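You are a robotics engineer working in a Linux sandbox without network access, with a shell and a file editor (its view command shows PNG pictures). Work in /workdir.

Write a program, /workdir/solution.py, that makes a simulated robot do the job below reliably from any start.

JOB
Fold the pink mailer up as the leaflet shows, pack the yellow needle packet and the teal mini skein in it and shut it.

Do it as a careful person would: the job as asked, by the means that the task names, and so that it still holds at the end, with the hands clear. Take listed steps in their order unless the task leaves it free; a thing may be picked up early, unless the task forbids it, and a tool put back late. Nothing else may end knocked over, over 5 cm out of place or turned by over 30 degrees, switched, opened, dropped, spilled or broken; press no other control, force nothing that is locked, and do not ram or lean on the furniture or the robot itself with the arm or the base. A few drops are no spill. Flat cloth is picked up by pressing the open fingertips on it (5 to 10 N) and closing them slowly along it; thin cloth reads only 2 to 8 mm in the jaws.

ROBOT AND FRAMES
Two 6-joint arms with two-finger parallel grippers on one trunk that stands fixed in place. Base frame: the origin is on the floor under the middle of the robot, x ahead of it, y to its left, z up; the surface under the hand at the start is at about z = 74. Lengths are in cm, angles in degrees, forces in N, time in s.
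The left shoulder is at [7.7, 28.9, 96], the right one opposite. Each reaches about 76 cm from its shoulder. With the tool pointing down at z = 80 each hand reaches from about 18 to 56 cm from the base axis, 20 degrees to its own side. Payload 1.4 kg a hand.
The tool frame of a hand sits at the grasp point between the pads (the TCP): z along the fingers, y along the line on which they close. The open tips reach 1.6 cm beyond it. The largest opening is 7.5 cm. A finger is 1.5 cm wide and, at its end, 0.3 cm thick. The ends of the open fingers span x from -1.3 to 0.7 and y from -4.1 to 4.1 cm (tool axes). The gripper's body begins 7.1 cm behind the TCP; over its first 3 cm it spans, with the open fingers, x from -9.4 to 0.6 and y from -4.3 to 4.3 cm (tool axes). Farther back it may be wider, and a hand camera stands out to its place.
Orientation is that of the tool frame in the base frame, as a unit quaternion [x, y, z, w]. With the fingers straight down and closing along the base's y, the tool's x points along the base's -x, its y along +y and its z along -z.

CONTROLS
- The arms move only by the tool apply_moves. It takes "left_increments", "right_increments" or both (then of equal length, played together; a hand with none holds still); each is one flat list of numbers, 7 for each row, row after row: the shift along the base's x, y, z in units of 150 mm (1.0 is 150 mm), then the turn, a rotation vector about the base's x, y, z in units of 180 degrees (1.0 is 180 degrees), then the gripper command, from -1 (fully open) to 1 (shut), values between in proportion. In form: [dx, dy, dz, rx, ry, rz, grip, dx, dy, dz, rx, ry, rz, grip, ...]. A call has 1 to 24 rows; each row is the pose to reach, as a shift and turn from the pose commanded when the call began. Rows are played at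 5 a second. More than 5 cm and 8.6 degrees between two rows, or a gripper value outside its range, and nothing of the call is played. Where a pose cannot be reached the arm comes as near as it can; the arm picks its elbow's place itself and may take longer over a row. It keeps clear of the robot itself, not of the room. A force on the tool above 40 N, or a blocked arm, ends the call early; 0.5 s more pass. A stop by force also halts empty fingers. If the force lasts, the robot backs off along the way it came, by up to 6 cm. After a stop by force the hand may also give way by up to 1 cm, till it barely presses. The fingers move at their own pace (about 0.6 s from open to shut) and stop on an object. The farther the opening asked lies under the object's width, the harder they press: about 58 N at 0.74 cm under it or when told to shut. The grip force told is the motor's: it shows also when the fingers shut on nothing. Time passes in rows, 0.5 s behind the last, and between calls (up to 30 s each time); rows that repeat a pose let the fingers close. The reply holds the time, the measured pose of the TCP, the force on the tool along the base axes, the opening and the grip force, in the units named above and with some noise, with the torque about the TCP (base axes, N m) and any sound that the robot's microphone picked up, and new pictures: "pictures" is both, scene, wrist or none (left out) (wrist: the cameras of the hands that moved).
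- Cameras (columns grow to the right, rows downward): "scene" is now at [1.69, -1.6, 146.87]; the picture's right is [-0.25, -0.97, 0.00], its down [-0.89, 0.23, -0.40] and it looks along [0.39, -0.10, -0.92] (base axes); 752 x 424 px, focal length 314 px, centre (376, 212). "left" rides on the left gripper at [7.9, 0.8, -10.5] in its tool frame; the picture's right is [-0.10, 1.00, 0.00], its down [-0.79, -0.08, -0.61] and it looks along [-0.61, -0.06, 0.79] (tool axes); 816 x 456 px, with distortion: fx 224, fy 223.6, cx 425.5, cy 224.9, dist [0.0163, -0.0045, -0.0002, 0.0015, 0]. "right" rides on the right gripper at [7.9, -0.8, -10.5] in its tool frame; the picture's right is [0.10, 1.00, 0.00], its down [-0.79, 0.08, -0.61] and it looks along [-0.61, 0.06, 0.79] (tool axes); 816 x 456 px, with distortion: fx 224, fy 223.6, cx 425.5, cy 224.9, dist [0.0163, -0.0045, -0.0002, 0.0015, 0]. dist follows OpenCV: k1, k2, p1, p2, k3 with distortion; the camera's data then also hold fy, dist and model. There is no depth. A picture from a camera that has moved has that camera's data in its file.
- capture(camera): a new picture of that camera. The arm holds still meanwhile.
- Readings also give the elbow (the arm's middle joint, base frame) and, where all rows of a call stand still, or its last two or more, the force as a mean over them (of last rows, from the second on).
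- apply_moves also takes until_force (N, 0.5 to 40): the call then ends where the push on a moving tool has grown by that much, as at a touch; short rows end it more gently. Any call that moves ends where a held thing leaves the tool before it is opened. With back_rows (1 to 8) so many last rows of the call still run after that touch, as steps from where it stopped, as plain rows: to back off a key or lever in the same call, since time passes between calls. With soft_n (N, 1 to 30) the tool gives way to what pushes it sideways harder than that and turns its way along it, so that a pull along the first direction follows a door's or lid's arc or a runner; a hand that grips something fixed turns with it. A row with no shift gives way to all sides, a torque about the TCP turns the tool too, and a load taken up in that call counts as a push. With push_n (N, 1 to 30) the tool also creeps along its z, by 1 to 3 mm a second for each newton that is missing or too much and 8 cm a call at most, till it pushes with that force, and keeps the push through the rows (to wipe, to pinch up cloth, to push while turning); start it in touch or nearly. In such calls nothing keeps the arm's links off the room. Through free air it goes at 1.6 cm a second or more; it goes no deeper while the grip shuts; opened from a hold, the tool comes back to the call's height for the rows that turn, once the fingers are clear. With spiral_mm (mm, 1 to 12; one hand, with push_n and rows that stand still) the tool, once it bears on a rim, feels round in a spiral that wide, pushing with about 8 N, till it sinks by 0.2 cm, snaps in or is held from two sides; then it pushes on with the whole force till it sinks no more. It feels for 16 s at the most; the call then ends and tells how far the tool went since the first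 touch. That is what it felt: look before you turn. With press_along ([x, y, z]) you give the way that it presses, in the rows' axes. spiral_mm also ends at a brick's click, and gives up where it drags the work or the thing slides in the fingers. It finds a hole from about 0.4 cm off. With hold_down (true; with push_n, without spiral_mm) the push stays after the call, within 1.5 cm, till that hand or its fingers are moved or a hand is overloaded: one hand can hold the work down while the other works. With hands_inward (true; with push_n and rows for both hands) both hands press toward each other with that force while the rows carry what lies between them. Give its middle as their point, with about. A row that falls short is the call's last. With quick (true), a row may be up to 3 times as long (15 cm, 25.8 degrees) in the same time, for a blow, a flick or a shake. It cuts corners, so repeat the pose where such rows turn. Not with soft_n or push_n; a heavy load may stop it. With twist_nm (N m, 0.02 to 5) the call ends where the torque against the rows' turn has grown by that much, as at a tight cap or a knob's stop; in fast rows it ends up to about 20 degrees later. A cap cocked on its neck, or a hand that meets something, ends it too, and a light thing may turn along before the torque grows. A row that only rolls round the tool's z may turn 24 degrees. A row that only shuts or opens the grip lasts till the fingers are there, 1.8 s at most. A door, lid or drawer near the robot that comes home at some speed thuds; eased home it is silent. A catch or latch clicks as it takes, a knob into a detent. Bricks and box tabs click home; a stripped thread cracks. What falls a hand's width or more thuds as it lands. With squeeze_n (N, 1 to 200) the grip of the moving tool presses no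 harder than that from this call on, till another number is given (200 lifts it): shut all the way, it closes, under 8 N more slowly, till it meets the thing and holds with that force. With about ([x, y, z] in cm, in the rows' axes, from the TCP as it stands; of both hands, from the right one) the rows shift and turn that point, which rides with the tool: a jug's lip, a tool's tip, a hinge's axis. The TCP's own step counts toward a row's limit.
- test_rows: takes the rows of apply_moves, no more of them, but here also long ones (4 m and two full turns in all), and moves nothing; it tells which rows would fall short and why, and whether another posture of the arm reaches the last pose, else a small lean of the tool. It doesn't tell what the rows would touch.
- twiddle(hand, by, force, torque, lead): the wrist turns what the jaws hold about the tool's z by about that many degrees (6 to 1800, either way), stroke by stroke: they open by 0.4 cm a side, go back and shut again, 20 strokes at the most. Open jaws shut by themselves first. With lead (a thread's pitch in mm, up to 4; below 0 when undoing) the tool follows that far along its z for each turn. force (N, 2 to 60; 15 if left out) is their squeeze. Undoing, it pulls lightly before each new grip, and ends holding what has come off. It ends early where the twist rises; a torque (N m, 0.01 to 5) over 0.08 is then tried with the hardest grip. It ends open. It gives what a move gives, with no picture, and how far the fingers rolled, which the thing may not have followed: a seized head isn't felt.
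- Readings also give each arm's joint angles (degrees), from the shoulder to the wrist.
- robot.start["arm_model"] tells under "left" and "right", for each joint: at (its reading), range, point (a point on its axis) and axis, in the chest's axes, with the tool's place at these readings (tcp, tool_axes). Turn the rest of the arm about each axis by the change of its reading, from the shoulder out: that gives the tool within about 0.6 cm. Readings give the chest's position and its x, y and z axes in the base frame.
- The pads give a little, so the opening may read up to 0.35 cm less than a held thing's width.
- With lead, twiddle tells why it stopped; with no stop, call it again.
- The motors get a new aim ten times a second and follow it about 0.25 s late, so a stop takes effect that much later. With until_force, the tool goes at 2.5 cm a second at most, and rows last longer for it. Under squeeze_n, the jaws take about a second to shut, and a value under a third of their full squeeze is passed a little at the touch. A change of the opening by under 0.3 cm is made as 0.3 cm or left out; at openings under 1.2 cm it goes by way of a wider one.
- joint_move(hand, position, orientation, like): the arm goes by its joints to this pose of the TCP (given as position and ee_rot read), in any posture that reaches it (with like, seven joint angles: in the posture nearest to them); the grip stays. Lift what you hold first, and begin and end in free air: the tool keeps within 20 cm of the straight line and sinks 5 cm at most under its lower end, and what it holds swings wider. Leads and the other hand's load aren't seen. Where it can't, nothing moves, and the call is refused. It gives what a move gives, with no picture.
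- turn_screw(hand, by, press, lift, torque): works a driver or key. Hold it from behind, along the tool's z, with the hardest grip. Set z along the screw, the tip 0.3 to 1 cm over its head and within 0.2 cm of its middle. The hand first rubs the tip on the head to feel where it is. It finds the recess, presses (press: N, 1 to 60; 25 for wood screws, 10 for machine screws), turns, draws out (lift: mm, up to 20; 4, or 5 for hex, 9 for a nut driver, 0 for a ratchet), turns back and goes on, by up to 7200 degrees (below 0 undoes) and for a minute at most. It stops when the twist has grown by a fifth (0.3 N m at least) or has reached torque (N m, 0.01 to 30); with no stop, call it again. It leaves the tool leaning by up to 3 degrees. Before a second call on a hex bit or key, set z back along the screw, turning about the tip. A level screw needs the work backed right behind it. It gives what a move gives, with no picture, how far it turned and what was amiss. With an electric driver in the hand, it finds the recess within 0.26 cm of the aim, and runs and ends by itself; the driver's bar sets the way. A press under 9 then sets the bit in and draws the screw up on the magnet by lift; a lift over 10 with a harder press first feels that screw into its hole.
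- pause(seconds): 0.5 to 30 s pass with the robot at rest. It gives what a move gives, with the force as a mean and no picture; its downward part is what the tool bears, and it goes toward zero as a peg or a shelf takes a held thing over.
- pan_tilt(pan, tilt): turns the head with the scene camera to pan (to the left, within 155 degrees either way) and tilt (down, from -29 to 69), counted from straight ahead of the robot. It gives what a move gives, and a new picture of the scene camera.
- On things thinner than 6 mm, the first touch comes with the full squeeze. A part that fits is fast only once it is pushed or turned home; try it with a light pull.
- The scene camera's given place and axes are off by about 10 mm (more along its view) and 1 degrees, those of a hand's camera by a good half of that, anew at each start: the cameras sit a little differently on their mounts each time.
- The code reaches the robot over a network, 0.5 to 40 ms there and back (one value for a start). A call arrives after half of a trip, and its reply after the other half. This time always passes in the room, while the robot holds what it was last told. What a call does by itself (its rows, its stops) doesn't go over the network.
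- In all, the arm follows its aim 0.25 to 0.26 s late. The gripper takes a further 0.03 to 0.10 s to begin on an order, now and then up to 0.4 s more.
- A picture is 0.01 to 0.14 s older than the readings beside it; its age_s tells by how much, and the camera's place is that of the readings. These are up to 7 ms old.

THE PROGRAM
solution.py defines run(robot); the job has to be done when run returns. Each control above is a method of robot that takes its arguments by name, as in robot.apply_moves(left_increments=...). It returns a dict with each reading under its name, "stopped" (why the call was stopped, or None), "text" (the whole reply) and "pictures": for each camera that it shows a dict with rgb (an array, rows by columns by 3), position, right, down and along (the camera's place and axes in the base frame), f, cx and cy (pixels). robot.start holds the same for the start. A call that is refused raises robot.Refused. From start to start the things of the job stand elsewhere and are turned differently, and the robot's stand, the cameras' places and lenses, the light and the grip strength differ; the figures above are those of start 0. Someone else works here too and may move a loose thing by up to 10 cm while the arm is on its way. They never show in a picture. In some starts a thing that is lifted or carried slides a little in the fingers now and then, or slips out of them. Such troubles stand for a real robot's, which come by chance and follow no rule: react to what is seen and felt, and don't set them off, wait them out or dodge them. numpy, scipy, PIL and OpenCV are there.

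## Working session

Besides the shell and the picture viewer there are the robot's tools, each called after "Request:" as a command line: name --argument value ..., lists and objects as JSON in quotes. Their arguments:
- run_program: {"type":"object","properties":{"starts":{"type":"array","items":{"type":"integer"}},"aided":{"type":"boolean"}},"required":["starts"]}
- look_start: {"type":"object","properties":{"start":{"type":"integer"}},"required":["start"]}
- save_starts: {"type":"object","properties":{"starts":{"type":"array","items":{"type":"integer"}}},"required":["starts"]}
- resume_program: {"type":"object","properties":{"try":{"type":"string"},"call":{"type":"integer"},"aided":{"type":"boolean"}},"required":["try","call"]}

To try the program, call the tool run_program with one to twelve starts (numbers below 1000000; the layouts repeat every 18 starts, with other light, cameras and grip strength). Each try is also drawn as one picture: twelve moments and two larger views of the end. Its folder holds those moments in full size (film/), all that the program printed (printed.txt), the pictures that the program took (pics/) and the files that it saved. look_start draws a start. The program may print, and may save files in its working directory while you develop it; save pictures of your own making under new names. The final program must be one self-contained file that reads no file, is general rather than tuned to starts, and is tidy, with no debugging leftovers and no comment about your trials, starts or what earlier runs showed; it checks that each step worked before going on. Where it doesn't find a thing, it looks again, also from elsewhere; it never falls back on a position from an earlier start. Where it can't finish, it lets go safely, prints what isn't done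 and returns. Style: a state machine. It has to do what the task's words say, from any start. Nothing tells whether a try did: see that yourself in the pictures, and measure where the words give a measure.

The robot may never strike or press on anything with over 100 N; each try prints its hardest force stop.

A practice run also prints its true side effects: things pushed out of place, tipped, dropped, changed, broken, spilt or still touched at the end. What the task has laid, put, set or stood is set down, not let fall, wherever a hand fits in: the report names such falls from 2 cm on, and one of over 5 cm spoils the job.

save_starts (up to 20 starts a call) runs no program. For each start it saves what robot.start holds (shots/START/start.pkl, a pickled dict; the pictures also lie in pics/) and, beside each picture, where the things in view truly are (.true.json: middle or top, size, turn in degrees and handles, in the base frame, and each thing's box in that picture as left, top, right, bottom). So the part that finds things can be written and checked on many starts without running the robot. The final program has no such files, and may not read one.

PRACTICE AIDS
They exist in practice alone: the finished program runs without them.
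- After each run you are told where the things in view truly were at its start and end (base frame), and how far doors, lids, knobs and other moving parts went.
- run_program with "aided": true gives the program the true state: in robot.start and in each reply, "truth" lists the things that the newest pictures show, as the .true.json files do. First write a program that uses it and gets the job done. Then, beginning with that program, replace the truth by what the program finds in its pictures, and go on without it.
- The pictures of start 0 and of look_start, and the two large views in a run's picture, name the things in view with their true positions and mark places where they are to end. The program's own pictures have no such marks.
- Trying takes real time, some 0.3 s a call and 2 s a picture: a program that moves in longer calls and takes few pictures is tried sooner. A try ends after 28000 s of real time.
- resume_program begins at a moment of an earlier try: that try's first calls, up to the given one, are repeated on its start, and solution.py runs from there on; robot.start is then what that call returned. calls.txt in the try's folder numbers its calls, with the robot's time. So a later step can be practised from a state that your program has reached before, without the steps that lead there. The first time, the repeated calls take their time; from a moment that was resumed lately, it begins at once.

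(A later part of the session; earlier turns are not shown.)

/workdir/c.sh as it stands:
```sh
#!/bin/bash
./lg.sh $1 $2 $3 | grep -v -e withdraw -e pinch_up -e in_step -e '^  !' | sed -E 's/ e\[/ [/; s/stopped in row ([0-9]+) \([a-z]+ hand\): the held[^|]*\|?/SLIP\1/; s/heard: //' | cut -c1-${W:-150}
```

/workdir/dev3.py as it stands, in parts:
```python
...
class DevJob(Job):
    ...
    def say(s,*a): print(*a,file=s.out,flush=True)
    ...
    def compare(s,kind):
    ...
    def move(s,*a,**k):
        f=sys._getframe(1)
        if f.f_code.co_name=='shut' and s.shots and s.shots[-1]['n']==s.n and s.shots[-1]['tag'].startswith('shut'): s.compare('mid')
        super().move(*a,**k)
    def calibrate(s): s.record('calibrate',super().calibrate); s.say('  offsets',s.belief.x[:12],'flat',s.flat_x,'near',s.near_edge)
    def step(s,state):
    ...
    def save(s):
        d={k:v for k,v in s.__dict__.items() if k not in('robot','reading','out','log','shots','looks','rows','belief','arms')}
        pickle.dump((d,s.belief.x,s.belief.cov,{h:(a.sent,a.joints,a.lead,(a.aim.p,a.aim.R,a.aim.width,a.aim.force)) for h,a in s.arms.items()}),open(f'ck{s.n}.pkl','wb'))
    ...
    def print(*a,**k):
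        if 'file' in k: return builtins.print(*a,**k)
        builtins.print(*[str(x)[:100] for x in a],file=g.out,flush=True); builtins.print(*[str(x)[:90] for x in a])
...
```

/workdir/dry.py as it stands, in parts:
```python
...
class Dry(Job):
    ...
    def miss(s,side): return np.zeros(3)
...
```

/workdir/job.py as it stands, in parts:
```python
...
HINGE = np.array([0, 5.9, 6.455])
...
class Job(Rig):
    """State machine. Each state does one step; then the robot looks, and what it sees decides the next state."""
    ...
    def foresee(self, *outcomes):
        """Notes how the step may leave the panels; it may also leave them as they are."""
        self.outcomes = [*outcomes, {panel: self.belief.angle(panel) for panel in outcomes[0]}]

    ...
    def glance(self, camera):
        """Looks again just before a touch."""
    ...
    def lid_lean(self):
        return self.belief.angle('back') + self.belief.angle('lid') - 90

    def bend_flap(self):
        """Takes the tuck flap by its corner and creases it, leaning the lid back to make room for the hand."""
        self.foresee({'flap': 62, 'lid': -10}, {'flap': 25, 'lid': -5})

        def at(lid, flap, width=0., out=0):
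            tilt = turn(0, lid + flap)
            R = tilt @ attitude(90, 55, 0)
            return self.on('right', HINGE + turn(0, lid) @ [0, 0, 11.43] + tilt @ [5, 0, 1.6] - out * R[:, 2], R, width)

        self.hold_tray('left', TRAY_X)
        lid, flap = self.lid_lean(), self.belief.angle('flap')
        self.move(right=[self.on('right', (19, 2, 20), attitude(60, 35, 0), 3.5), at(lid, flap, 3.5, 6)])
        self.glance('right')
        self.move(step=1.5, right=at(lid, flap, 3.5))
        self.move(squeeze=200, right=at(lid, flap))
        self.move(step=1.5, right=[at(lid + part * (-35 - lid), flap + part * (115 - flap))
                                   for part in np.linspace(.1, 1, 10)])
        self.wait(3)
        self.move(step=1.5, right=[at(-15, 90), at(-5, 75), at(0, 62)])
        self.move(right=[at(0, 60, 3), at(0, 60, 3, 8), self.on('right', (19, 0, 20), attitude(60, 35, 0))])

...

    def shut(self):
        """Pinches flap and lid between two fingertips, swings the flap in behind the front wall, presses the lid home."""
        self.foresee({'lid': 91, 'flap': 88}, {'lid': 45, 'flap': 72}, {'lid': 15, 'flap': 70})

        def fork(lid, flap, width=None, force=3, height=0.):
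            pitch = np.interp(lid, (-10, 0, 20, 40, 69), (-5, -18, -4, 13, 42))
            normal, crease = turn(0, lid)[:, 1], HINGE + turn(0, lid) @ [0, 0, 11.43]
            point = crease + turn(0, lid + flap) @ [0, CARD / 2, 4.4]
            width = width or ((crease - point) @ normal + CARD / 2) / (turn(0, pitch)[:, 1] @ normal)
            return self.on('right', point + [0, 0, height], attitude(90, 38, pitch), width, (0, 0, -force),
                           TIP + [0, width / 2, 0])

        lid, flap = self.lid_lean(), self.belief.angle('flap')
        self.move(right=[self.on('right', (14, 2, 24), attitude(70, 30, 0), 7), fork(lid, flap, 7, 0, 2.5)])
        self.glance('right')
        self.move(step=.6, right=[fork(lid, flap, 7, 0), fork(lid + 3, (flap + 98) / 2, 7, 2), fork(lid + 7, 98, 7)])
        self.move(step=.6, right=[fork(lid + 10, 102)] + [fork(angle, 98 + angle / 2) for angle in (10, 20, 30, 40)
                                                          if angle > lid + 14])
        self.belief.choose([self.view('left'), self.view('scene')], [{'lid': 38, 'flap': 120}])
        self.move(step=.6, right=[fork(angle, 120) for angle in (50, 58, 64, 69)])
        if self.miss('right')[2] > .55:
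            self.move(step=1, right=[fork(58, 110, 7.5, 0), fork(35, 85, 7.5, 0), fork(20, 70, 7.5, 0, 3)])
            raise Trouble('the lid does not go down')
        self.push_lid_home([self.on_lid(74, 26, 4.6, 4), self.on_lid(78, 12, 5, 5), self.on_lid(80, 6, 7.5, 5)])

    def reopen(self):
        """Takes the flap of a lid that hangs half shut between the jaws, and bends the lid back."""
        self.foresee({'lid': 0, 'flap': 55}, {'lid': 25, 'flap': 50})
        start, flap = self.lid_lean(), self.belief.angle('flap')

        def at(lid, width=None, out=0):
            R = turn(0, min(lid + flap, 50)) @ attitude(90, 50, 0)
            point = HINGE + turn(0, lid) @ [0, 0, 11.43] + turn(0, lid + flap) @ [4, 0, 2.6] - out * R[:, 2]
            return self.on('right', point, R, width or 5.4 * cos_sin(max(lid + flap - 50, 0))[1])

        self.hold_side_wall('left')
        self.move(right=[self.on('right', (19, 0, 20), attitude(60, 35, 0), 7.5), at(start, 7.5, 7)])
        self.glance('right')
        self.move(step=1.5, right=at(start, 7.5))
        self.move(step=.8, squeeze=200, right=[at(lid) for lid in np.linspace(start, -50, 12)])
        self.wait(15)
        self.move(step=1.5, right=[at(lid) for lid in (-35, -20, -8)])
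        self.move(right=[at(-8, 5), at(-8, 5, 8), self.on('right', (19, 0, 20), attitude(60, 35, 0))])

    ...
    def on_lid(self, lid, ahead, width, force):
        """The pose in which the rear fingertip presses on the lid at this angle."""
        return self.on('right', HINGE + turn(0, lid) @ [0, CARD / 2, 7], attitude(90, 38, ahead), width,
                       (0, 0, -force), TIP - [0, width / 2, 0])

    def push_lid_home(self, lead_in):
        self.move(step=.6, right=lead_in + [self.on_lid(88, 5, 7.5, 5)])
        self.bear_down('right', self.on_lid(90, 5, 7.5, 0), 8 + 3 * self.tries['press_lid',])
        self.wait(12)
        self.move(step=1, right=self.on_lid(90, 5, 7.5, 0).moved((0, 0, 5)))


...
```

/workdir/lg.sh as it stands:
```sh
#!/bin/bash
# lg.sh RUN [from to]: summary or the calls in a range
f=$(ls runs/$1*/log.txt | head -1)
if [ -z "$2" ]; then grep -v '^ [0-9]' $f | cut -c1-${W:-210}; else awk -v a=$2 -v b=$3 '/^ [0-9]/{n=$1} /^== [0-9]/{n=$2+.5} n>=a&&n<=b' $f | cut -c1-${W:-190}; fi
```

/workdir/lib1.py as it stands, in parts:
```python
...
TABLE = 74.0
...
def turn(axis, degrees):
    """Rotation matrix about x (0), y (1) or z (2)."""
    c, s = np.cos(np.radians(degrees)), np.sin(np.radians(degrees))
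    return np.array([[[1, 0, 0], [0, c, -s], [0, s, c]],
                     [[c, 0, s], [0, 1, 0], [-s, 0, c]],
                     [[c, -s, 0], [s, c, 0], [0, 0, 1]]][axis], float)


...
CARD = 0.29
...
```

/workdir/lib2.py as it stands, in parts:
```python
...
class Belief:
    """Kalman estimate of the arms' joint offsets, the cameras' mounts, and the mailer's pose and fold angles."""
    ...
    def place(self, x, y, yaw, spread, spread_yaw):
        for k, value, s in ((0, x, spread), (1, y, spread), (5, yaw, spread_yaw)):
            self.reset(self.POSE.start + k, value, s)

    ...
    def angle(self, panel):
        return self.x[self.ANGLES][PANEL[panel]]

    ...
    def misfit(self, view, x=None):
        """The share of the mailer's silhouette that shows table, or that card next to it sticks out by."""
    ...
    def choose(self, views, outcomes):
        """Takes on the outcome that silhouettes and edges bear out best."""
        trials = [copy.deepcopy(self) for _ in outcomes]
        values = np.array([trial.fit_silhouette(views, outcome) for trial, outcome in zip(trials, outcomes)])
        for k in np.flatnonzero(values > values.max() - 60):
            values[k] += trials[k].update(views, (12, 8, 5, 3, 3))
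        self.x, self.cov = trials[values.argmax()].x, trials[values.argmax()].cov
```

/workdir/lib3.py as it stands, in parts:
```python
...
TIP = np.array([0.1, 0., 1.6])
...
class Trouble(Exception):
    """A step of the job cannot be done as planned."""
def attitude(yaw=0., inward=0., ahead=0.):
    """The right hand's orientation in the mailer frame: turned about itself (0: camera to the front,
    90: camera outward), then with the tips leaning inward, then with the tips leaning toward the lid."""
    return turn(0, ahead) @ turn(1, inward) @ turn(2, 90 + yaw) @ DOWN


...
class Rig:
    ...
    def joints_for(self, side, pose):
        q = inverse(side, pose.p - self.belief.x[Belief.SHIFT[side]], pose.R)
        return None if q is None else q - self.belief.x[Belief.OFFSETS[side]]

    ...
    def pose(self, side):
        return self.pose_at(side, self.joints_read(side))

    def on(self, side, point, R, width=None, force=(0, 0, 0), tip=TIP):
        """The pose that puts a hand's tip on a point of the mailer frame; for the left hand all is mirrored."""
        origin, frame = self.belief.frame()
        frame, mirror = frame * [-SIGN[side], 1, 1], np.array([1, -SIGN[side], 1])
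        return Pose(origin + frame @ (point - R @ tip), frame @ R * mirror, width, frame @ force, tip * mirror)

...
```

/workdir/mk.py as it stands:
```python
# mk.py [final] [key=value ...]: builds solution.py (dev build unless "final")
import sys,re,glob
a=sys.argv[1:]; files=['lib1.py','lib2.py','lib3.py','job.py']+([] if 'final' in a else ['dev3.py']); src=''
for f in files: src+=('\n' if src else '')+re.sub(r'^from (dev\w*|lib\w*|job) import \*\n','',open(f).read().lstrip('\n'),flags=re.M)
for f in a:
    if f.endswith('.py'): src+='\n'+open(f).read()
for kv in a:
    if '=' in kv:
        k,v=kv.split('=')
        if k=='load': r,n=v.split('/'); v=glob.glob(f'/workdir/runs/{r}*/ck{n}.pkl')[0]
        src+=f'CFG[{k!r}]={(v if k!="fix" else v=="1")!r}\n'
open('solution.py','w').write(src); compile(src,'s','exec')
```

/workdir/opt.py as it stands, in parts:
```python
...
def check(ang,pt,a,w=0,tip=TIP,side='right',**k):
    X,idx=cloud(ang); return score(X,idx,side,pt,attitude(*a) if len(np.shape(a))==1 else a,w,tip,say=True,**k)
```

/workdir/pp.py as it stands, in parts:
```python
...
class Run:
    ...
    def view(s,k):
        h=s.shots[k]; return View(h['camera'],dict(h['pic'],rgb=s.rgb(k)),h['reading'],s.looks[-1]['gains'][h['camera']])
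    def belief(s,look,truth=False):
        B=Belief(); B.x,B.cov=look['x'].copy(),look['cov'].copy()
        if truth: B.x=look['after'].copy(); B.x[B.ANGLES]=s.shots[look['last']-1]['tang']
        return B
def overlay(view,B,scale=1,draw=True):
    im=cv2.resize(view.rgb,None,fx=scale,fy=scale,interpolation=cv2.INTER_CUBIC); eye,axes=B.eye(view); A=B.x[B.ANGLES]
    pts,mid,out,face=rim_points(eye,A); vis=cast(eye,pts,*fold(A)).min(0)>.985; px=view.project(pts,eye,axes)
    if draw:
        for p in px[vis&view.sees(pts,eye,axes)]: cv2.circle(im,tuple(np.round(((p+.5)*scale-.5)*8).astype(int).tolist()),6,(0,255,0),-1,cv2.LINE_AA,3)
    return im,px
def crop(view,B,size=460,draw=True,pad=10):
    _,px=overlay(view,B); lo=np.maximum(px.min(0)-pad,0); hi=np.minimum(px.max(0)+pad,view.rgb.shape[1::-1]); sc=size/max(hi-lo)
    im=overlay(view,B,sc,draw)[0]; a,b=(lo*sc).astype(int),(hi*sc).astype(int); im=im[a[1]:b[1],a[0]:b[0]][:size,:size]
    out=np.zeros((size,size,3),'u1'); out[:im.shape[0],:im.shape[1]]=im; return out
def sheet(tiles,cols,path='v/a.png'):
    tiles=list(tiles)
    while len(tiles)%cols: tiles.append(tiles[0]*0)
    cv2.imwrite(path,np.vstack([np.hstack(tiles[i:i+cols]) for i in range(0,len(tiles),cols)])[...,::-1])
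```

View /workdir/v/a.png

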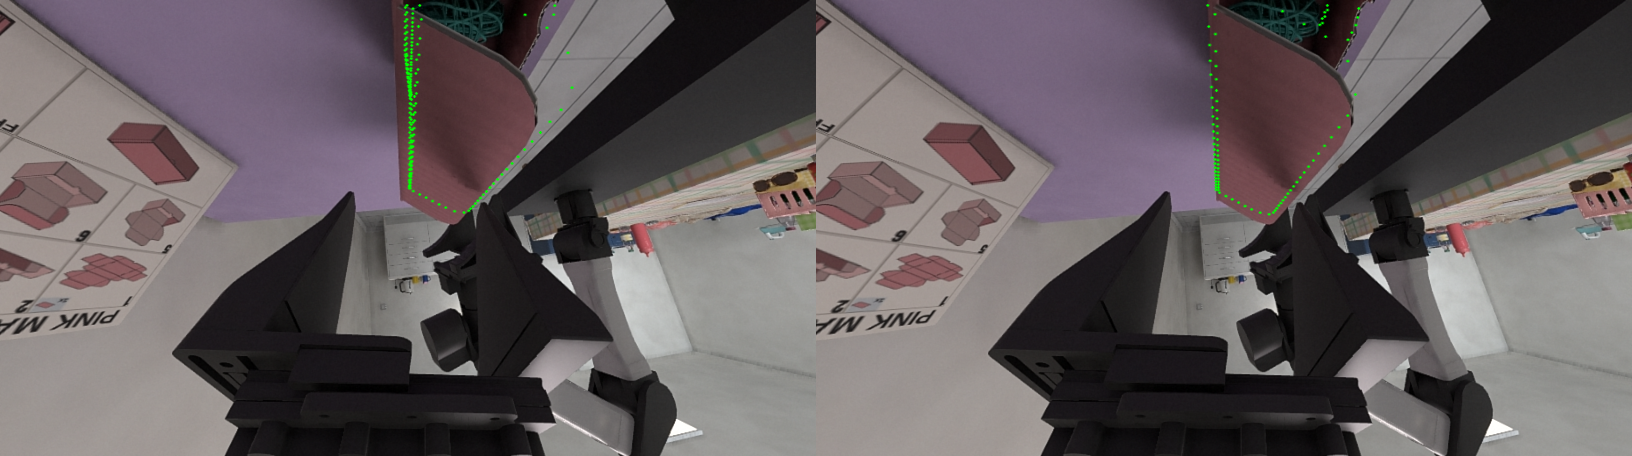

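```bash
cd /workdir && python3 - <<'E'
from job import *
np.set_printoptions(precision=0,suppress=True,linewidth=200)
class Rb:
    start=None
J=Job.__new__(Job); J.belief=Belief(); J.belief.place(36.5,0,-90,1,1)
def fork(lid, flap, inward, width=None, height=0.):
    pitch = np.interp(lid, (-10, 0, 20, 40, 69), (-5, -18, -4, 13, 42))
    normal, crease = turn(0, lid)[:, 1], HINGE + turn(0, lid) @ [0, 0, 11.43]
    point = crease + turn(0, lid + flap) @ [0, CARD / 2, 4.4]
    width = width or ((crease - point) @ normal + CARD / 2) / (turn(0, pitch)[:, 1] @ normal)
    return J.on('right', point + [0, 0, height], attitude(90, inward, pitch), width, (0, 0, 0), TIP + [0, width / 2, 0])
for a in ((-10,60,7,2.5),(-5,60,7,2.5),(-1,60,7,2.5),(-5,60,7,0),(-2,79,7,0),(2,98,7,0),(10,103,None,0),(20,108,None,0),(40,118,None,0),(69,120,None,0)):
    print(a,*[J.joints_for('right',fork(a[0],a[1],i,a[2],a[3])) for i in (38,48,58)])
E
```

```text
(-10, 60, 7, 2.5) [ 29.  40.  53.  70.  55. -54.] [ 26.  33.  68.  56.  46. -53.] [ 23.  28.  81.  42.  37. -50.]
(-5, 60, 7, 2.5) [ 29.  44.  48.  77.  52. -53.] [ 26.  36.  65.  62.  43. -52.] [ 23.  30.  79.  46.  35. -48.]
(-1, 60, 7, 2.5) [ 28.  47.  44.  82.  50. -53.] [ 26.  38.  63.  66.  41. -51.] [ 23.  32.  78.  49.  33. -47.]
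(-5, 60, 7, 0) [ 29.  43.  56.  70.  52. -53.] [ 26.  36.  71.  56.  43. -52.] [ 23.  31.  84.  41.  35. -48.]
(-2, 79, 7, 0) [ 29.  43.  60.  69.  50. -53.] [ 26.  36.  74.  55.  42. -51.] [ 23.  32.  87.  39.  33. -46.]
(2, 98, 7, 0) [ 29.  42.  66.  64.  50. -52.] [ 26.  36.  79.  51.  41. -50.] [ 24.  32.  91.  35.  33. -45.]
(10, 103, None, 0) [ 32.  31.  84.  51.  53. -50.] [ 29.  27.  94.  38.  44. -48.] [ 26.  24. 105.  23.  36. -44.]
(20, 108, None, 0) [ 34.  24.  97.  37.  57. -48.] [ 31.  21. 107.  25.  49. -47.] [ 28.  19. 116.  11.  40. -44.]
(40, 118, None, 0) [ 41.  14. 122.  10.  70. -47.] [ 37.  12. 129.  -2.  60. -47.] [ 33.  13. 135. -16.  49. -46.]
(69, 120, None, 0) [ 54.  18. 148. -40.  93. -53.] [ 48.  21. 153. -54.  80. -56.] [ 42.  27. 156. -67.  67. -57.]
```

```bash
cd /workdir && python3 - <<'E'
s=open('job.py').read()
s=s.replace("""            return self.on('right', point + [0, 0, height], attitude(90, 38, pitch), width, (0, 0, -force),
                           TIP + [0, width / 2, 0])""","""            R = attitude(90, np.interp(lid, (0, 40), (52, 38)), pitch)
            return self.on('right', point + [0, 0, height], R, width, (0, 0, -force), TIP + [0, width / 2, 0])""")
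s=s.replace("self.move(right=[self.on('right', (14, 2, 24), attitude(70, 30, 0), 7), fork(lid, flap, 7, 0, 2.5)])","self.move(right=[self.on('right', (14, 2, 24), attitude(70, 45, 0), 7), fork(lid, flap, 7, 0, 2.5)])")
open('job.py','w').write(s)
E
python3 mk.py fix=0 load=110_start62/468 until=reopen
```

```text
(no output)
```

Request:
resume_program --try "110_start62" --call 468 --aided true

```text
start 62: the program ran to its end; ended at 1016 s after 21 calls; force stops 0; side effects: kit box on the floor; kit skein on the floor; picture: runs/117_start62/film.png
truly, at the start (base frame, cm): pink mailer middle [37.1, -2.2, 74.1], turned -121.0 degrees; yellow needle packet middle [47.2, -37.4, 74.8], turned 99.0 degrees; pink mailer inside top [37.4, -2.5, 74.3], turned -121.0 degrees; teal mini skein middle [35.7, 25.6, 75.7], turned -24.0 degrees; pink mailer right back ear middle [38.6, -16.8, 74.1], turned to 0.0 degrees (shut 90.0, open 0.0); pink mailer right outer wall middle [30.6, -12.9, 74.1], turned to -0.0 degrees (shut 90.0, open 0.0); pink mailer right lid wing middle [47.0, -20.6, 74.1], turned to 0.0 degrees (shut 90.0, open 0.0); pink mailer right wall top middle [28.7, -15.9, 74.1], turned to 0.0 degrees (shut 90.0, open 0.0); pink mailer right inner wall middle [27.0, -18.8, 74.1], turned to 0.0 degrees (shut 90.0, open 0.0); pink mailer left front ear middle [35.5, 12.3, 74.1], turned to -0.0 degrees (shut 90.0, open 0.0); pink mailer back wall middle [44.8, -7.0, 74.1], turned to -0.0 degrees (shut 90.0, open 0.0); pink mailer front wall middle [29.3, 2.4, 74.1], turned to 0.0 degrees (shut 90.0, open 0.0); pink mailer lid middle [52.4, -11.6, 74.1], turned to -0.0 degrees (shut 90.0, open 0.0); pink mailer left outer wall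 middle [43.6, 8.4, 74.1], turned to -0.0 degrees (shut 90.0, open 0.0); pink mailer left wall top middle [45.4, 11.4, 74.1], turned to 0.0 degrees (shut 90.0, open 0.0); pink mailer right front ear middle [23.4, -7.5, 74.1], turned to -0.0 degrees (shut 90.0, open 0.0)
truly, at the end (base frame, cm): 
truly, parts that move: pink mailer right back ear turns from 90 (shut) to 0 (open) degrees: 0 at the start, 0 to 89.5 on the way, 89.5 at the end; pink mailer right outer wall turns from 90 (shut) to 0 (open) degrees: -0 at the start, -0 to 89.6 on the way, 89.6 at the end; pink mailer right lid wing turns from 90 (shut) to 0 (open) degrees: 0 at the start, -17.2 to 95 on the way, -16.2 at the end; pink mailer right wall top turns from 90 (shut) to 0 (open) degrees: 0 at the start, 0 to 88.5 on the way, 88.5 at the end; pink mailer right inner wall turns from 90 (shut) to 0 (open) degrees: 0 at the start, 0 to 90.9 on the way, 90.9 at the end; pink mailer left front ear turns from 90 (shut) to 0 (open) degrees: -0 at the start, -0 to 89.5 on the way, 89.5 at the end; pink mailer back wall turns from 90 (shut) to 0 (open) degrees: -0 at the start, -0 to 91.2 on the way, 91.2 at the end; pink mailer front wall turns from 90 (shut) to 0 (open) degrees: 0 at the start, 0 to 90.2 on the way, 90.2 at the end
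shut was cut short: the lid does not go down
Done: the mailer is folded, packed and shut.
```

```bash
cd /workdir && for r in 117; do ./c.sh $r 440 520 | grep -v -e bear_down -e push_lid_home:[34]; done; python3 - <<'E'
from pp import *
r=Run('117'); L=r.looks[0]; print(L['kind'],L['first'],L['last'])
t=[]
for k in range(L['first'],L['last']):
    v=r.view(k); B=r.belief(L); print('misfit',B.misfit(v), v.joints['right'], B.x[B.POSE],B.x[B.OFFSETS['right']])
    t.append(overlay(v,B)[0]); B.x=L['after']; t.append(overlay(v,B)[0]); print(B.misfit(v),B.x[B.POSE],B.x[B.ANGLES][:5],B.x[B.OFFSETS['right']])
sheet(t[-2:],2)
E
```

```text
== 468 shut [ 35.4   0.6 -90. ] front=90 back=89 lid=-5 flap=59 RW=95 LW=93 t=978
 469 shut:13 R[0.1 3.5 22.9] [0.1 -0.1 -0.1] f[0 -2 0] w7.2 [35.4 0.6 -90. ] front=90 back=89 lid=-5 flap=59 RFE=90 RBE=90 RO=90 RT=88 RI=91 RW=95 LFE
 glance err[ 1.4 -0.2 -0.5] 
 474 shut:15 R[-0.3 1.5 17.6] [-0.3 0.1 0.3] f[1 1 5] w6.9 back=91 lid=19 flap=68 
 475 shut:16 R[0.5 -3.6 10.7] [0.5 -0.4 -0.4] f[-1 3 0] w4.7 [26. 0.9 -103. ] t7 lid=7 flap=62 
 BAD mid err[ 0.9 -0.7 -0.6] lid=19/7 flap=102/62
 479 shut:19 R[-0.5 -2.9 8. ] [-0.5 1.4 1.8] f[5 6 12] w4.6 [21. 6. -105.] t29 lid=12 RW=-17 LW=139 
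 480 shut:19 R[-0.9 -2.4 7.6] [-0.9 1.8 1.5] f[7 7 20] w4.5 [20.8 6.1 -104. ] t28 RW=-16 LW=142 
 481 shut:21 R[-0.2 -2. 20.3] [-0.2 0.4 -0. ] f[1 -2 -1] w7.5 [50.9 -8.6 -137. ] t90 thud, thud, thud
shut was cut short: the lid does not go down
 482 back_off:5 L[-20.9 -1. 21.6] [-0.1 0.2 0. ] f[0 0 -1] w7.5 [50.9 -8.6 -137. ] t90 
 483 back_off:5 R[3.2 2. 26.8] [-0.2 0.4 0.2] f[0 -1 -1] w7.5 [50.9 -8.6 -137. ] t90 
 BAD review err[ -40.9 21.6 -133. ] skein[-32.7 44.7 -76. ] p0/22 packet[-17.8 8.9 -79. ] p0/177
Done: the mailer is folded, packed and shut.
== end 489 [  50.9   -8.6 -137. ] base=0 front=90 back=91 lid=13 flap=62 RFE=90 RBE=90 RO=90 RT=88 RI=91 RW=-16 LFE=90 LBE=90 LO=90 LT=91 LI=89 LW=142
glance 0 2
misfit 0.06451612903225806 [ 24.6  38.1  63.7  64.6  40.3 -52.1] [ 36.5   0.   74.    0.    0.  -90.2] [-0.3 -0.3  0.6 -7.5  0.1  1.3]
0.022202486678507993 [ 36.8   0.4  74.    0.    0.  -90.5] [ 0.  89.5 89.7 -5.6 61.1] [-0.3 -0.3  0.7 -7.5  0.1  1.4]
misfit 0.06042296072507553 [ 24.7  38.2  63.6  64.6  40.3 -52. ] [ 36.5   0.   74.    0.    0.  -90.2] [-0.3 -0.3  0.6 -7.5  0.1  1.3]
0.01932876471621859 [ 36.8   0.4  74.    0.    0.  -90.5] [ 0.  89.5 89.7 -5.6 61.1] [-0.3 -0.3  0.7 -7.5  0.1  1.4]
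```

View /workdir/v/a.png

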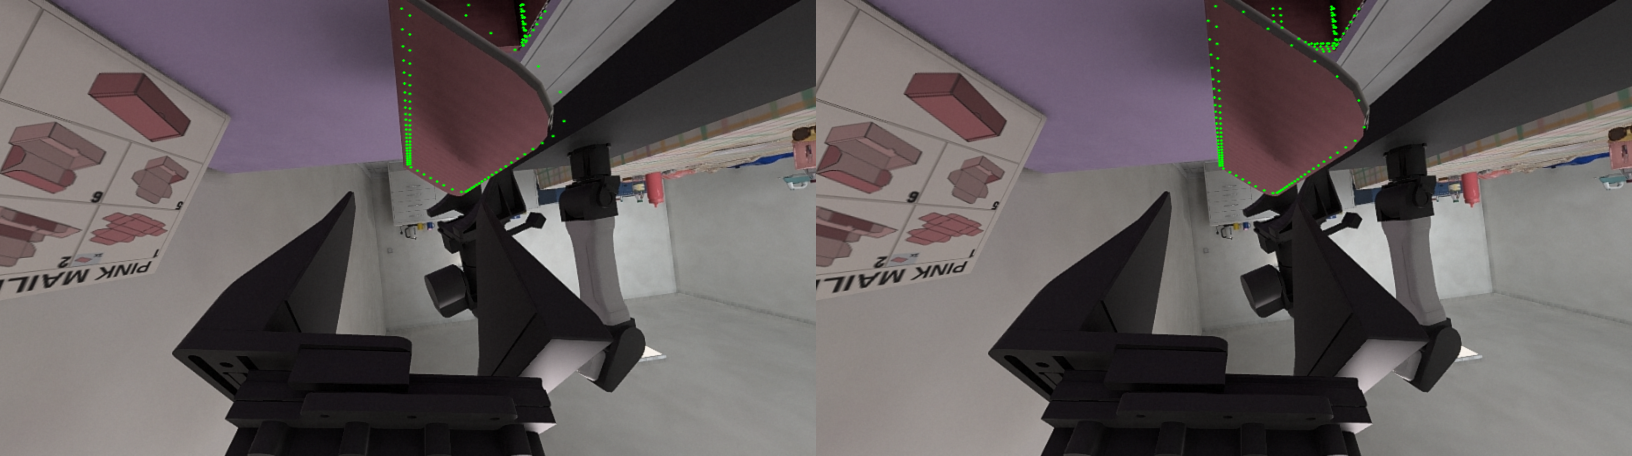

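```bash
cd /workdir && python3 - <<'E'
s=open('job.py').read()
a=s.index("        lid, flap = self.lid_lean(), self.belief.angle('flap')\n        self.move(right=[self.on('right', (14, 2, 24)")
b=s.index("        if self.miss('right')[2] > .55:")
s=s[:a]+"""        def check(lid, flap):
            views = [self.view('left'), self.view('scene')]
            self.belief.choose(views, [{'lid': lid, 'flap': flap}, {'lid': lid, 'flap': 68}])
            if self.belief.angle('flap') < flap - 15 or self.belief.misfit(views[0]) > .12:
                raise Trouble('the flap has not followed the fingertip')

        lid, flap = self.lid_lean(), self.belief.angle('flap')
        self.move(right=[self.on('right', (14, 2, 24), attitude(70, 45, 0), 7), fork(lid, flap, 7, 0, 2.5)])
        self.glance('right')
        self.move(step=.6, right=[fork(lid, flap, 7, 0), fork(lid + 10, flap + 7, 7, 1), fork(lid + 13, 82, 7, 2),
                                  fork(lid + 14, 98, 7)])
        check(lid + 14, 98)
        lid = self.lid_lean()
        self.move(step=.6, right=[fork(angle, 98 + angle / 2) for angle in np.linspace(lid + 2, 40, 4)])
        check(39, 120)
        self.move(step=.6, right=[fork(angle, 120) for angle in (50, 58, 64, 69)])
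"""+s[b:]
s=s.replace("pitch = np.interp(lid, (-10, 0, 20, 40, 69), (-5, -18, -4, 13, 42))","pitch = np.interp(lid, (-10, 5, 20, 40, 69), (-5, -14, -4, 13, 42))")
open('job.py','w').write(s)
s=open('dev3.py').read()
s=s.replace("s.shots[-1]['tag'].startswith('shut')","s.shots[-1]['tag'].startswith('check')")
open('dev3.py','w').write(s)
E
python3 mk.py fix=0 load=110_start62/468 until=reopen split=5
```

```text
(no output)
```

Request:
resume_program --try "110_start62" --call 468 --aided true

```text
start 62: the program ran to its end; ended at 1024 s after 35 calls; force stops 0; side effects: none; picture: runs/118_start62/film.png
truly, at the start (base frame, cm): pink mailer middle [37.1, -2.2, 74.1], turned -121.0 degrees; yellow needle packet middle [47.2, -37.4, 74.8], turned 99.0 degrees; pink mailer inside top [37.4, -2.5, 74.3], turned -121.0 degrees; teal mini skein middle [35.7, 25.6, 75.7], turned -24.0 degrees; pink mailer right back ear middle [38.6, -16.8, 74.1], turned to 0.0 degrees (shut 90.0, open 0.0); pink mailer right outer wall middle [30.6, -12.9, 74.1], turned to -0.0 degrees (shut 90.0, open 0.0); pink mailer right lid wing middle [47.0, -20.6, 74.1], turned to 0.0 degrees (shut 90.0, open 0.0); pink mailer right wall top middle [28.7, -15.9, 74.1], turned to 0.0 degrees (shut 90.0, open 0.0); pink mailer right inner wall middle [27.0, -18.8, 74.1], turned to 0.0 degrees (shut 90.0, open 0.0); pink mailer left front ear middle [35.5, 12.3, 74.1], turned to -0.0 degrees (shut 90.0, open 0.0); pink mailer back wall middle [44.8, -7.0, 74.1], turned to -0.0 degrees (shut 90.0, open 0.0); pink mailer front wall middle [29.3, 2.4, 74.1], turned to 0.0 degrees (shut 90.0, open 0.0); pink mailer lid middle [52.4, -11.6, 74.1], turned to -0.0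 degrees (shut 90.0, open 0.0); pink mailer left outer wall middle [43.6, 8.4, 74.1], turned to -0.0 degrees (shut 90.0, open 0.0); pink mailer left wall top middle [45.4, 11.4, 74.1], turned to 0.0 degrees (shut 90.0, open 0.0); pink mailer right front ear middle [23.4, -7.5, 74.1], turned to -0.0 degrees (shut 90.0, open 0.0)
truly, at the end (base frame, cm): pink mailer middle [29.1, 1.2, 74.1], turned -83.0 degrees; yellow needle packet middle [29.7, -2.3, 75.1], turned -174.0 degrees; pink mailer inside top [29.5, 1.2, 74.3], turned -83.0 degrees; teal mini skein middle [29.0, 4.6, 76.0], turned 12.0 degrees; pink mailer left lid wing middle [29.5, 9.4, 84.9], turned to 92.6 degrees (shut 90.0, open 0.0); pink mailer right lid wing middle [31.4, -6.6, 84.9], turned to 94.9 degrees (shut 90.0, open 0.0); pink mailer left wall top middle [28.0, 10.1, 80.4], turned to 90.5 degrees (shut 90.0, open 0.0); pink mailer right wall top middle [30.1, -7.8, 80.5], turned to 88.4 degrees (shut 90.0, open 0.0); pink mailer left outer wall middle [28.0, 10.5, 77.3], turned to 89.6 degrees (shut 90.0, open 0.0); pink mailer left inner wall middle [28.1, 9.8, 77.3], turned to 88.8 degrees (shut 90.0, open 0.0); pink mailer right outer wall middle [30.2, -8.1, 77.3], turned to 89.6 degrees (shut 90.0, open 0.0); pink mailer right front ear middle [26.9, -8.1, 77.2], turned to 89.5 degrees (shut 90.0, open 0.0); pink mailer right inner wall middle [30.1, -7.4, 77.4], turned to 90.9 degrees (shut 90.0, open 0.0); pink mailer tuck flap middle [27.6, 1.0, 91.1], turned to 64.8 degrees (shut 90.0, open 0.0); pink mailer lid middle [32.6, 1.6, 85.7], turned to 22.7 degrees (shut 90.0, open 0.0); pink mailer back wall middle [34.9, 1.9, 77.3], turned to 90.5 degrees (shut 90.0, open 0.0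)
truly, parts that move: pink mailer right back ear turns from 90 (shut) to 0 (open) degrees: 0 at the start, 0 to 0 on the way, 0 at the end; pink mailer right outer wall turns from 90 (shut) to 0 (open) degrees: -0 at the start, -0 to 89.6 on the way, 89.6 at the end; pink mailer right lid wing turns from 90 (shut) to 0 (open) degrees: 0 at the start, 0 to 95 on the way, 94.9 at the end; pink mailer right wall top turns from 90 (shut) to 0 (open) degrees: 0 at the start, 0 to 88.5 on the way, 88.4 at the end; pink mailer right inner wall turns from 90 (shut) to 0 (open) degrees: 0 at the start, 0 to 90.9 on the way, 90.9 at the end; pink mailer left front ear turns from 90 (shut) to 0 (open) degrees: -0 at the start, -0 to 89.5 on the way, 89.5 at the end; pink mailer back wall turns from 90 (shut) to 0 (open) degrees: -0 at the start, -0 to 91.2 on the way, 90.5 at the end; pink mailer front wall turns from 90 (shut) to 0 (open) degrees: 0 at the start, 0 to 90.2 on the way, 90.2 at the end
shut was cut short: the lid does not go down
```

```bash
cd /workdir && for r in 118; do ./c.sh $r 440 520 | grep -v -e bear_down -e push_lid_home:[34]; done
```

```text
== 468 shut [ 35.4   0.6 -90. ] front=90 back=89 lid=-5 flap=59 RW=95 LW=93 t=978
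 469 shut:19 R[14.2 -3.4 20.6] [14.2 -7. -2.3] f[0 -2 0] w7.2 [35.4 0.6 -90. ] front=90 back=89 lid=-5 flap=59 RFE=90 RBE=90 RO=90 RT=88 RI=91 RW=95 L
 470 shut:19 R[10.6 -0.3 24.5] [10.6 -3.9 1.5] f[0 -1 0] w7.2 
 471 shut:19 R[-0.1 3.7 22.8] [-0.1 0.1 -0.1] f[1 -1 0] w7.2 
 glance err[ 1.3 -0.6 -0.3] 
 474 shut:21 R[0. 3.6 20.3] [0. 3.6 3.6] f[0 0 1] w6.9 lid=-2 flap=62 
 475 shut:21 R[0. 1. 19.3] [0. 1. 2.6] f[0 2 2] w6.9 lid=3 flap=74 
 476 shut:21 R[0.1 -0.1 16.9] [0.1 -0.2 0.2] f[1 -1 2] w6.9 lid=4 flap=102 
 477 shut:21 R[0.1 -0.1 16.4] [0.1 -0.1 -0.3] f[0 0 3] w6.9 flap=106 
 mid err[ 1.2 -0.6 -0.3] 
 481 shut:25 R[0.1 -0.1 15.7] [0.1 3.1 4.5] f[1 1 4] w4.6 [35. 0.5 -91. ] lid=7 flap=115 
 482 shut:25 R[0. -1.4 14.4] [0. 1.8 3.2] f[1 1 3] w4.6 lid=17 flap=119 
 483 shut:25 R[-0.1 -2.3 13.1] [-0.1 0.9 2. ] f[-1 1 4] w4.7 [34.4 0.6 -91. ] lid=19 flap=126 
 484 shut:25 R[-0.2 -2.7 11.4] [-0.2 0.5 0.2] f[0 2 4] w4.4 [34.1 0.6 -91. ] lid=25 flap=134 
 BAD mid err[ 1.1 -0.6 -0.4] flap=121/134
 488 shut:27 R[-0.2 -2.4 10.4] [-0.2 1.8 4.2] f[-1 2 4] w4.5 [33.6 0.6 -92. ] lid=32 
 489 shut:27 R[-0.3 -3.3 8.9] [-0.3 0.9 2.7] f[1 -1 6] w4.5 [33.2 0.7 -92. ] lid=43 
 490 shut:27 R[-0.2 -3.7 7.1] [-0.2 0.6 1. ] f[0 1 4] w4.5 lid=55 
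 491 shut:27 R[-0.3 -3.7 6.8] [-0.3 0.5 0.6] f[-1 2 4] w4.5 lid=57 
 492 shut:29 R[-0.4 -4.3 10.1] [-0.4 -1.9 -10.2] f[1 1 -1] w7.5 [33. 0.7 -91. ] lid=28 flap=80 
 493 shut:29 R[-0.2 -4.2 13.7] [-0.2 -1.8 -6.6] f[0 -2 0] w7.5 lid=20 flap=73 
 494 shut:29 R[0.1 -2.8 18.3] [0.1 -0.4 -2.1] f[1 -2 -2] w7.5 [30. 0.3 -83. ] t13 lid=18 flap=57 
 495 shut:29 R[0. -2.3 20.2] [0. 0.2 -0.1] f[2 -3 0] w7.5 [29.5 1.2 -84. ] t16 flap=60 
shut was cut short: the lid does not go down
 496 back_off:5 L[-20.6 -4.9 21.6] [-0. 0.2 -0. ] f[1 -1 -1] w7.5 [29.5 1.2 -84. ] t16 flap=62 
 497 back_off:5 R[3.5 2. 26.6] [-0.1 0.3 0.1] f[1 -2 -2] w7.5 [29.1 1.2 -83. ] lid=23 flap=65 
 review err[ 1.2 -0.6 -0.2] lid=26/23 skein[ 7.5 -1.5 -12. ] p0/16 packet[ 7. -0.9 -6. ] p0/0
== end 503 [ 29.1   1.2 -83. ] base=0 front=90 back=90 lid=23 flap=65 RFE=90 RBE=90 RO=90 RT=88 RI=91 RW=95 LFE=90 LBE=90 LO=90 LT=90 LI=89 LW=93 t=10
```

```bash
cd /workdir && python3 - <<'E'
from pp import *
t=[]
for name in ('118','116'):
    r=Run(name)
    for k,h in enumerate(r.shots):
        if h['camera']=='left' and h['tag'].startswith(('check','shut')):
            v=r.view(k); B=Belief(); B.x=h['x'].copy(); B.x[B.ANGLES]=h['tang']
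            im=crop(v,B,520,False,25); t.append(np.clip(im*1.5,0,255).astype('u1'))
sheet(t,3)
E
```

```text
(no output)
```

View /workdir/v/a.png

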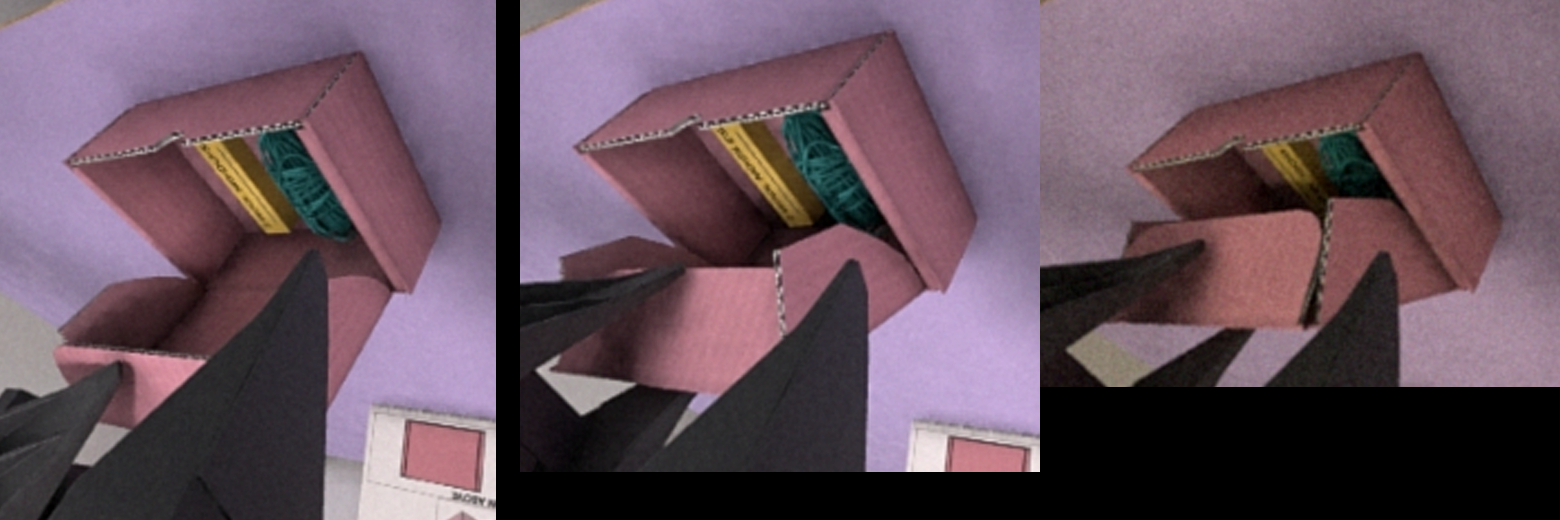

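```bash
cd /workdir && python3 - <<'E'
s=open('job.py').read()
a=s.index("    def shut(self):")
b=s.index("    def reopen(self):")
s=s[:a]+'''    def shut(self):
        """Pinches flap and lid between two fingertips, swings the flap in behind the front wall, presses the lid home."""
        self.foresee({'lid': 91, 'flap': 88}, {'lid': 45, 'flap': 72}, {'lid': 15, 'flap': 70})

        def fork(lid, flap=None, width=None, force=3, height=0.):
            pitch = np.interp(lid, (-10, 5, 20, 40, 69), (-5, -14, -4, 13, 42))
            normal, crease = turn(0, lid)[:, 1], HINGE + turn(0, lid) @ [0, 0, 11.43]
            point = crease + turn(0, lid + (flap or min(98 + lid / 2, 120))) @ [0, CARD / 2, 4.3]
            width = width or ((crease - point) @ normal + CARD / 2) / (turn(0, pitch)[:, 1] @ normal)
            R = attitude(90, np.interp(lid, (0, 40), (52, 38)), pitch)
            return self.on('right', point + [0, 0, height], R, width, (0, 0, -force), TIP + [0, width / 2, 0])

        def check(lid, flap):
            views = [self.view('left'), self.view('scene')]
            self.belief.choose(views, [{'lid': lid, 'flap': flap}, {'lid': lid / 2 + 10, 'flap': 68}])
            if self.belief.angle('flap') < 85 or self.belief.misfit(views[0]) > .12:
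                raise Trouble('the flap has not followed the fingertip')

        lid, flap = self.lid_lean(), self.belief.angle('flap')
        self.move(right=[self.on('right', (14, 2, 24), attitude(70, 45, 0), 7), fork(lid, flap, 7, 0, 2.5)])
        self.glance('right')
        self.exits['right'] = [[self.on('right', (0, -1.3, z), attitude(90, 40, pitch), 7.5)
                                for z, pitch in ((10, 25), (14, 5), (22, 0))]]
        self.move(step=.6, right=[fork(lid, flap, 7, 0), fork(lid + 7, flap + 7, 7, 1), fork(lid + 10, 80, 7, 2),
                                  fork(lid + 9, 98, 7)])
        check(lid + 9, 100)
        for lid, goal in ((lid + 11, 40), (47, 69), (66, 73)):
            self.move(step=.6, right=[fork(angle) for angle in np.linspace(lid, goal, 4)])
            check(min(goal, 68), 120)
            if self.lid_lean() > 62:
                break
        else:
            raise Trouble('the lid does not go down')
        self.push_lid_home([self.on_lid(74, 26, 4.6, 4), self.on_lid(78, 12, 5, 5), self.on_lid(80, 6, 7.5, 5)])

'''+s[b:]
open('job.py','w').write(s)
E
grep -n "exits" job.py
```

```text
51:        self.outcomes, self.exits, self.clicks = [{}], {}, 0
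163:            if side not in self.exits:
169:        for side in sorted(SIGN, key=lambda side: side in self.exits):
170:            for path in self.exits.pop(side, []) + [self.lookout(side)]:
494:        self.exits[side] = [[at(u, v, .8), at(u, v, 2), at(u, v - 1, 5)], at(u + 5, -1, 11)]
510:        self.exits[side] = [[at(0), at(4)], at(4, 10)]
520:        self.exits[side] = [[at(8.4, 7), at(11, 9)], at(16, 13)]
874:        self.exits['right'] = [[self.on('right', (0, -1.3, z), attitude(90, 40, pitch), 7.5)
```

```bash
cd /workdir && python3 - <<'E'
s=open('job.py').read()
a=s.index("        def check(lid, flap):")
b=s.index("    def reopen(self):")
s=s[:a]+'''        def follows(lid, flap):
            views = [self.view('left'), self.view('scene')]
            self.belief.choose(views, [{'lid': lid, 'flap': flap}, {'lid': lid / 2 + 10, 'flap': 68}])
            return self.belief.angle('flap') > 85 and self.belief.misfit(views[0]) < .12

        lid, flap = self.lid_lean(), self.belief.angle('flap')
        self.move(right=[self.on('right', (14, 2, 24), attitude(70, 45, 0), 7), fork(lid, flap, 7, 0, 2.5)])
        self.glance('right')
        legs = [[(lid, flap, 7, 0), (lid + 7, flap + 7, 7, 1), (lid + 10, 80, 7, 2), (lid + 9, 98, 7)]]
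        legs += [[(angle, min(98 + angle / 2, 120)) for angle in np.linspace(start, end, 4)]
                 for start, end in ((lid + 11, 40), (47, 69), (69, 73))]
        for leg in legs:
            self.move(step=.6, right=[fork(*stage) for stage in leg])
            if not follows(*leg[-1][:2]):
                break
            if self.lid_lean() > 62:
                return self.push_lid_home([self.on_lid(74, 26, 4.6, 4), self.on_lid(78, 12, 5, 5),
                                           self.on_lid(80, 6, 7.5, 5)])
        self.move(step=1, right=[self.on('right', (0, -1.3, z), attitude(90, 40, pitch), 7.5) for z, pitch in
                                 ((10, 25), (14, 5), (22, 0)) if TABLE + z > self.pose('right').p[2]])
        raise Trouble('flap and lid do not follow the fingers')

'''+s[b:]
s=s.replace("def fork(lid, flap=None, width=None","def fork(lid, flap, width=None").replace("turn(0, lid + (flap or min(98 + lid / 2, 120)))","turn(0, lid + flap)")
open('job.py','w').write(s)
s=open('dev3.py').read()
s=s.replace("if f.f_code.co_name=='shut' and s.shots and s.shots[-1]['n']==s.n and s.shots[-1]['tag'].startswith('check'): s.compare('mid')","if s.shots and s.shots[-1]['n']==s.n and s.shots[-1]['tag'].startswith('follows'): s.compare('mid'); s.say('  misfit %.3f'%s.belief.misfit(s.last_left))")
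s=s.replace("    def calibrate(s):","""    def view(s,camera):
        v=super().view(camera)
        if camera=='left': s.last_left=v
        return v
    def calibrate(s):""").replace("'looks','rows','belief','arms')","'looks','rows','belief','arms','last_left')")
open('dev3.py','w').write(s)
E
python3 mk.py fix=0 load=110_start62/468 until=reopen split=8
```

```text
(no output)
```

Request:
resume_program --try "110_start62" --call 468 --aided true

```text
start 62: the program ran to its end; ended at 1033 s after 32 calls; force stops 0; side effects: none; picture: runs/119_start62/film.png
truly, at the start (base frame, cm): pink mailer middle [37.1, -2.2, 74.1], turned -121.0 degrees; yellow needle packet middle [47.2, -37.4, 74.8], turned 99.0 degrees; pink mailer inside top [37.4, -2.5, 74.3], turned -121.0 degrees; teal mini skein middle [35.7, 25.6, 75.7], turned -24.0 degrees; pink mailer right back ear middle [38.6, -16.8, 74.1], turned to 0.0 degrees (shut 90.0, open 0.0); pink mailer right outer wall middle [30.6, -12.9, 74.1], turned to -0.0 degrees (shut 90.0, open 0.0); pink mailer right lid wing middle [47.0, -20.6, 74.1], turned to 0.0 degrees (shut 90.0, open 0.0); pink mailer right wall top middle [28.7, -15.9, 74.1], turned to 0.0 degrees (shut 90.0, open 0.0); pink mailer right inner wall middle [27.0, -18.8, 74.1], turned to 0.0 degrees (shut 90.0, open 0.0); pink mailer left front ear middle [35.5, 12.3, 74.1], turned to -0.0 degrees (shut 90.0, open 0.0); pink mailer back wall middle [44.8, -7.0, 74.1], turned to -0.0 degrees (shut 90.0, open 0.0); pink mailer front wall middle [29.3, 2.4, 74.1], turned to 0.0 degrees (shut 90.0, open 0.0); pink mailer lid middle [52.4, -11.6, 74.1], turned to -0.0 degrees (shut 90.0, open 0.0); pink mailer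 left outer wall middle [43.6, 8.4, 74.1], turned to -0.0 degrees (shut 90.0, open 0.0); pink mailer left wall top middle [45.4, 11.4, 74.1], turned to 0.0 degrees (shut 90.0, open 0.0); pink mailer right front ear middle [23.4, -7.5, 74.1], turned to -0.0 degrees (shut 90.0, open 0.0)
truly, at the end (base frame, cm): pink mailer right wall top middle [35.6, -8.6, 80.5], turned to 88.3 degrees (shut 90.0, open 0.0); pink mailer left wall top middle [36.5, 9.4, 80.4], turned to 90.5 degrees (shut 90.0, open 0.0); pink mailer right outer wall middle [35.6, -9.0, 77.3], turned to 89.6 degrees (shut 90.0, open 0.0); pink mailer right inner wall middle [35.6, -8.2, 77.4], turned to 91.0 degrees (shut 90.0, open 0.0); pink mailer right lid wing middle [35.7, -7.6, 77.9], turned to 95.0 degrees (shut 90.0, open 0.0); pink mailer left outer wall middle [36.5, 9.7, 77.3], turned to 89.6 degrees (shut 90.0, open 0.0); pink mailer left inner wall middle [36.5, 9.0, 77.3], turned to 88.8 degrees (shut 90.0, open 0.0); pink mailer left lid wing middle [36.5, 8.5, 77.9], turned to 92.6 degrees (shut 90.0, open 0.0); pink mailer lid middle [36.1, 0.4, 80.2], turned to 91.4 degrees (shut 90.0, open 0.0); pink mailer front wall middle [30.1, 0.7, 77.3], turned to 89.4 degrees (shut 90.0, open 0.0); pink mailer tuck flap middle [30.4, 0.7, 77.2], turned to 88.2 degrees (shut 90.0, open 0.0); pink mailer back wall middle [41.9, 0.1, 77.3], turned to 90.9 degrees (shut 90.0, open 0.0)
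truly, parts that move: pink mailer right back ear turns from 90 (shut) to 0 (open) degrees: 0 at the start, 0 to 0 on the way, 0 at the end; pink mailer right outer wall turns from 90 (shut) to 0 (open) degrees: -0 at the start, -0 to 89.6 on the way, 89.6 at the end; pink mailer right lid wing turns from 90 (shut) to 0 (open) degrees: 0 at the start, 0 to 95 on the way, 95 at the end; pink mailer right wall top turns from 90 (shut) to 0 (open) degrees: 0 at the start, 0 to 88.5 on the way, 88.3 at the end; pink mailer right inner wall turns from 90 (shut) to 0 (open) degrees: 0 at the start, 0 to 91 on the way, 91 at the end; pink mailer left front ear turns from 90 (shut) to 0 (open) degrees: -0 at the start, -0 to 89.5 on the way, 89.5 at the end; pink mailer back wall turns from 90 (shut) to 0 (open) degrees: -0 at the start, -0 to 91.2 on the way, 90.9 at the end; pink mailer front wall turns from 90 (shut) to 0 (open) degrees: 0 at the start, 0 to 90.2 on the way, 89.4 at the end
Done: the mailer is folded, packed and shut.
```

```bash
cd /workdir && for r in 119; do ./c.sh $r 440 520 | grep -v -e bear_down -e push_lid_home:[34]; done
```

```text
== 468 shut [ 35.4   0.6 -90. ] front=90 back=89 lid=-5 flap=59 RW=95 LW=93 t=978
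 469 shut:18 R[13.4 -1.6 23.7] [13.4 -5.3 0.8] f[0 -2 0] w7.2 [35.4 0.6 -90. ] front=90 back=89 lid=-5 flap=59 RFE=90 RBE=90 RO=90 RT=88 RI=91 RW=95 L
 470 shut:18 R[0.1 3.6 22.8] [0.1 -0.1 -0.1] f[1 -1 0] w7.2 
 glance err[ 1.3 -0.5 -0.3] 
 473 shut:24 R[0.1 2.4 19.6] [0.1 1.3 2.4] f[0 1 1] w6.9 back=90 lid=3 flap=66 
 474 shut:24 R[0.2 1. 17. ] [0.2 -0.1 -0.2] f[1 -1 4] w6.9 lid=7 flap=102 
 mid err[ 1.1 -0.6 -0.3] 
  misfit 0.031
 478 shut:24 R[0. -1. 15.5] [0. 2.2 4.2] f[1 1 3] w4.6 lid=20 flap=106 
 479 shut:24 R[-0. -2.8 12.9] [-0. 0.4 1.6] f[0 0 4] w4.6 lid=33 flap=113 
 480 shut:24 R[-0. -3.6 11.3] [-0. -0.4 0.1] f[-1 0 5] w4.5 [35.4 0.6 -91. ] lid=43 flap=115 
 mid err[ 1.1 -0.6 0.6] flap=112/115
  misfit 0.013
 484 shut:24 R[0. -4.1 9.1] [0. 0.1 2.8] f[-1 0 3] w4.3 lid=56 flap=120 
 485 shut:24 R[-0.1 -4.3 6.2] [-0.1 -0.1 -0.1] f[-1 0 3] w4.3 [36. 0.5 -91. ] lid=72 flap=118 
 mid err[ 1. -0.6 -0.6] lid=75/72
  misfit 0.007
 489 push_lid_home:1 R[0. 0.6 8.8] [0. 1.7 1.9] f[0 0 2] w4.7 [36.8 0.5 -92. ] lid=78 flap=99 
 490 push_lid_home:1 R[0.4 -0.9 6.6] [0.4 0.2 -0.3] f[0 0 4] w7.5 [36.1 0.4 -93. ] lid=91 flap=88 
 review err[ 1.1 -0.5 0.1] lid=87/91 flap=85/88
Done: the mailer is folded, packed and shut.
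== end 500 [ 36.    0.4 -93. ] base=0 front=89 back=91 lid=91 flap=88 RFE=90 RBE=90 RO=90 RT=88 RI=91 RW=95 LFE=90 LBE=90 LO=90 LT=90 LI=89 LW=93 t=10
```

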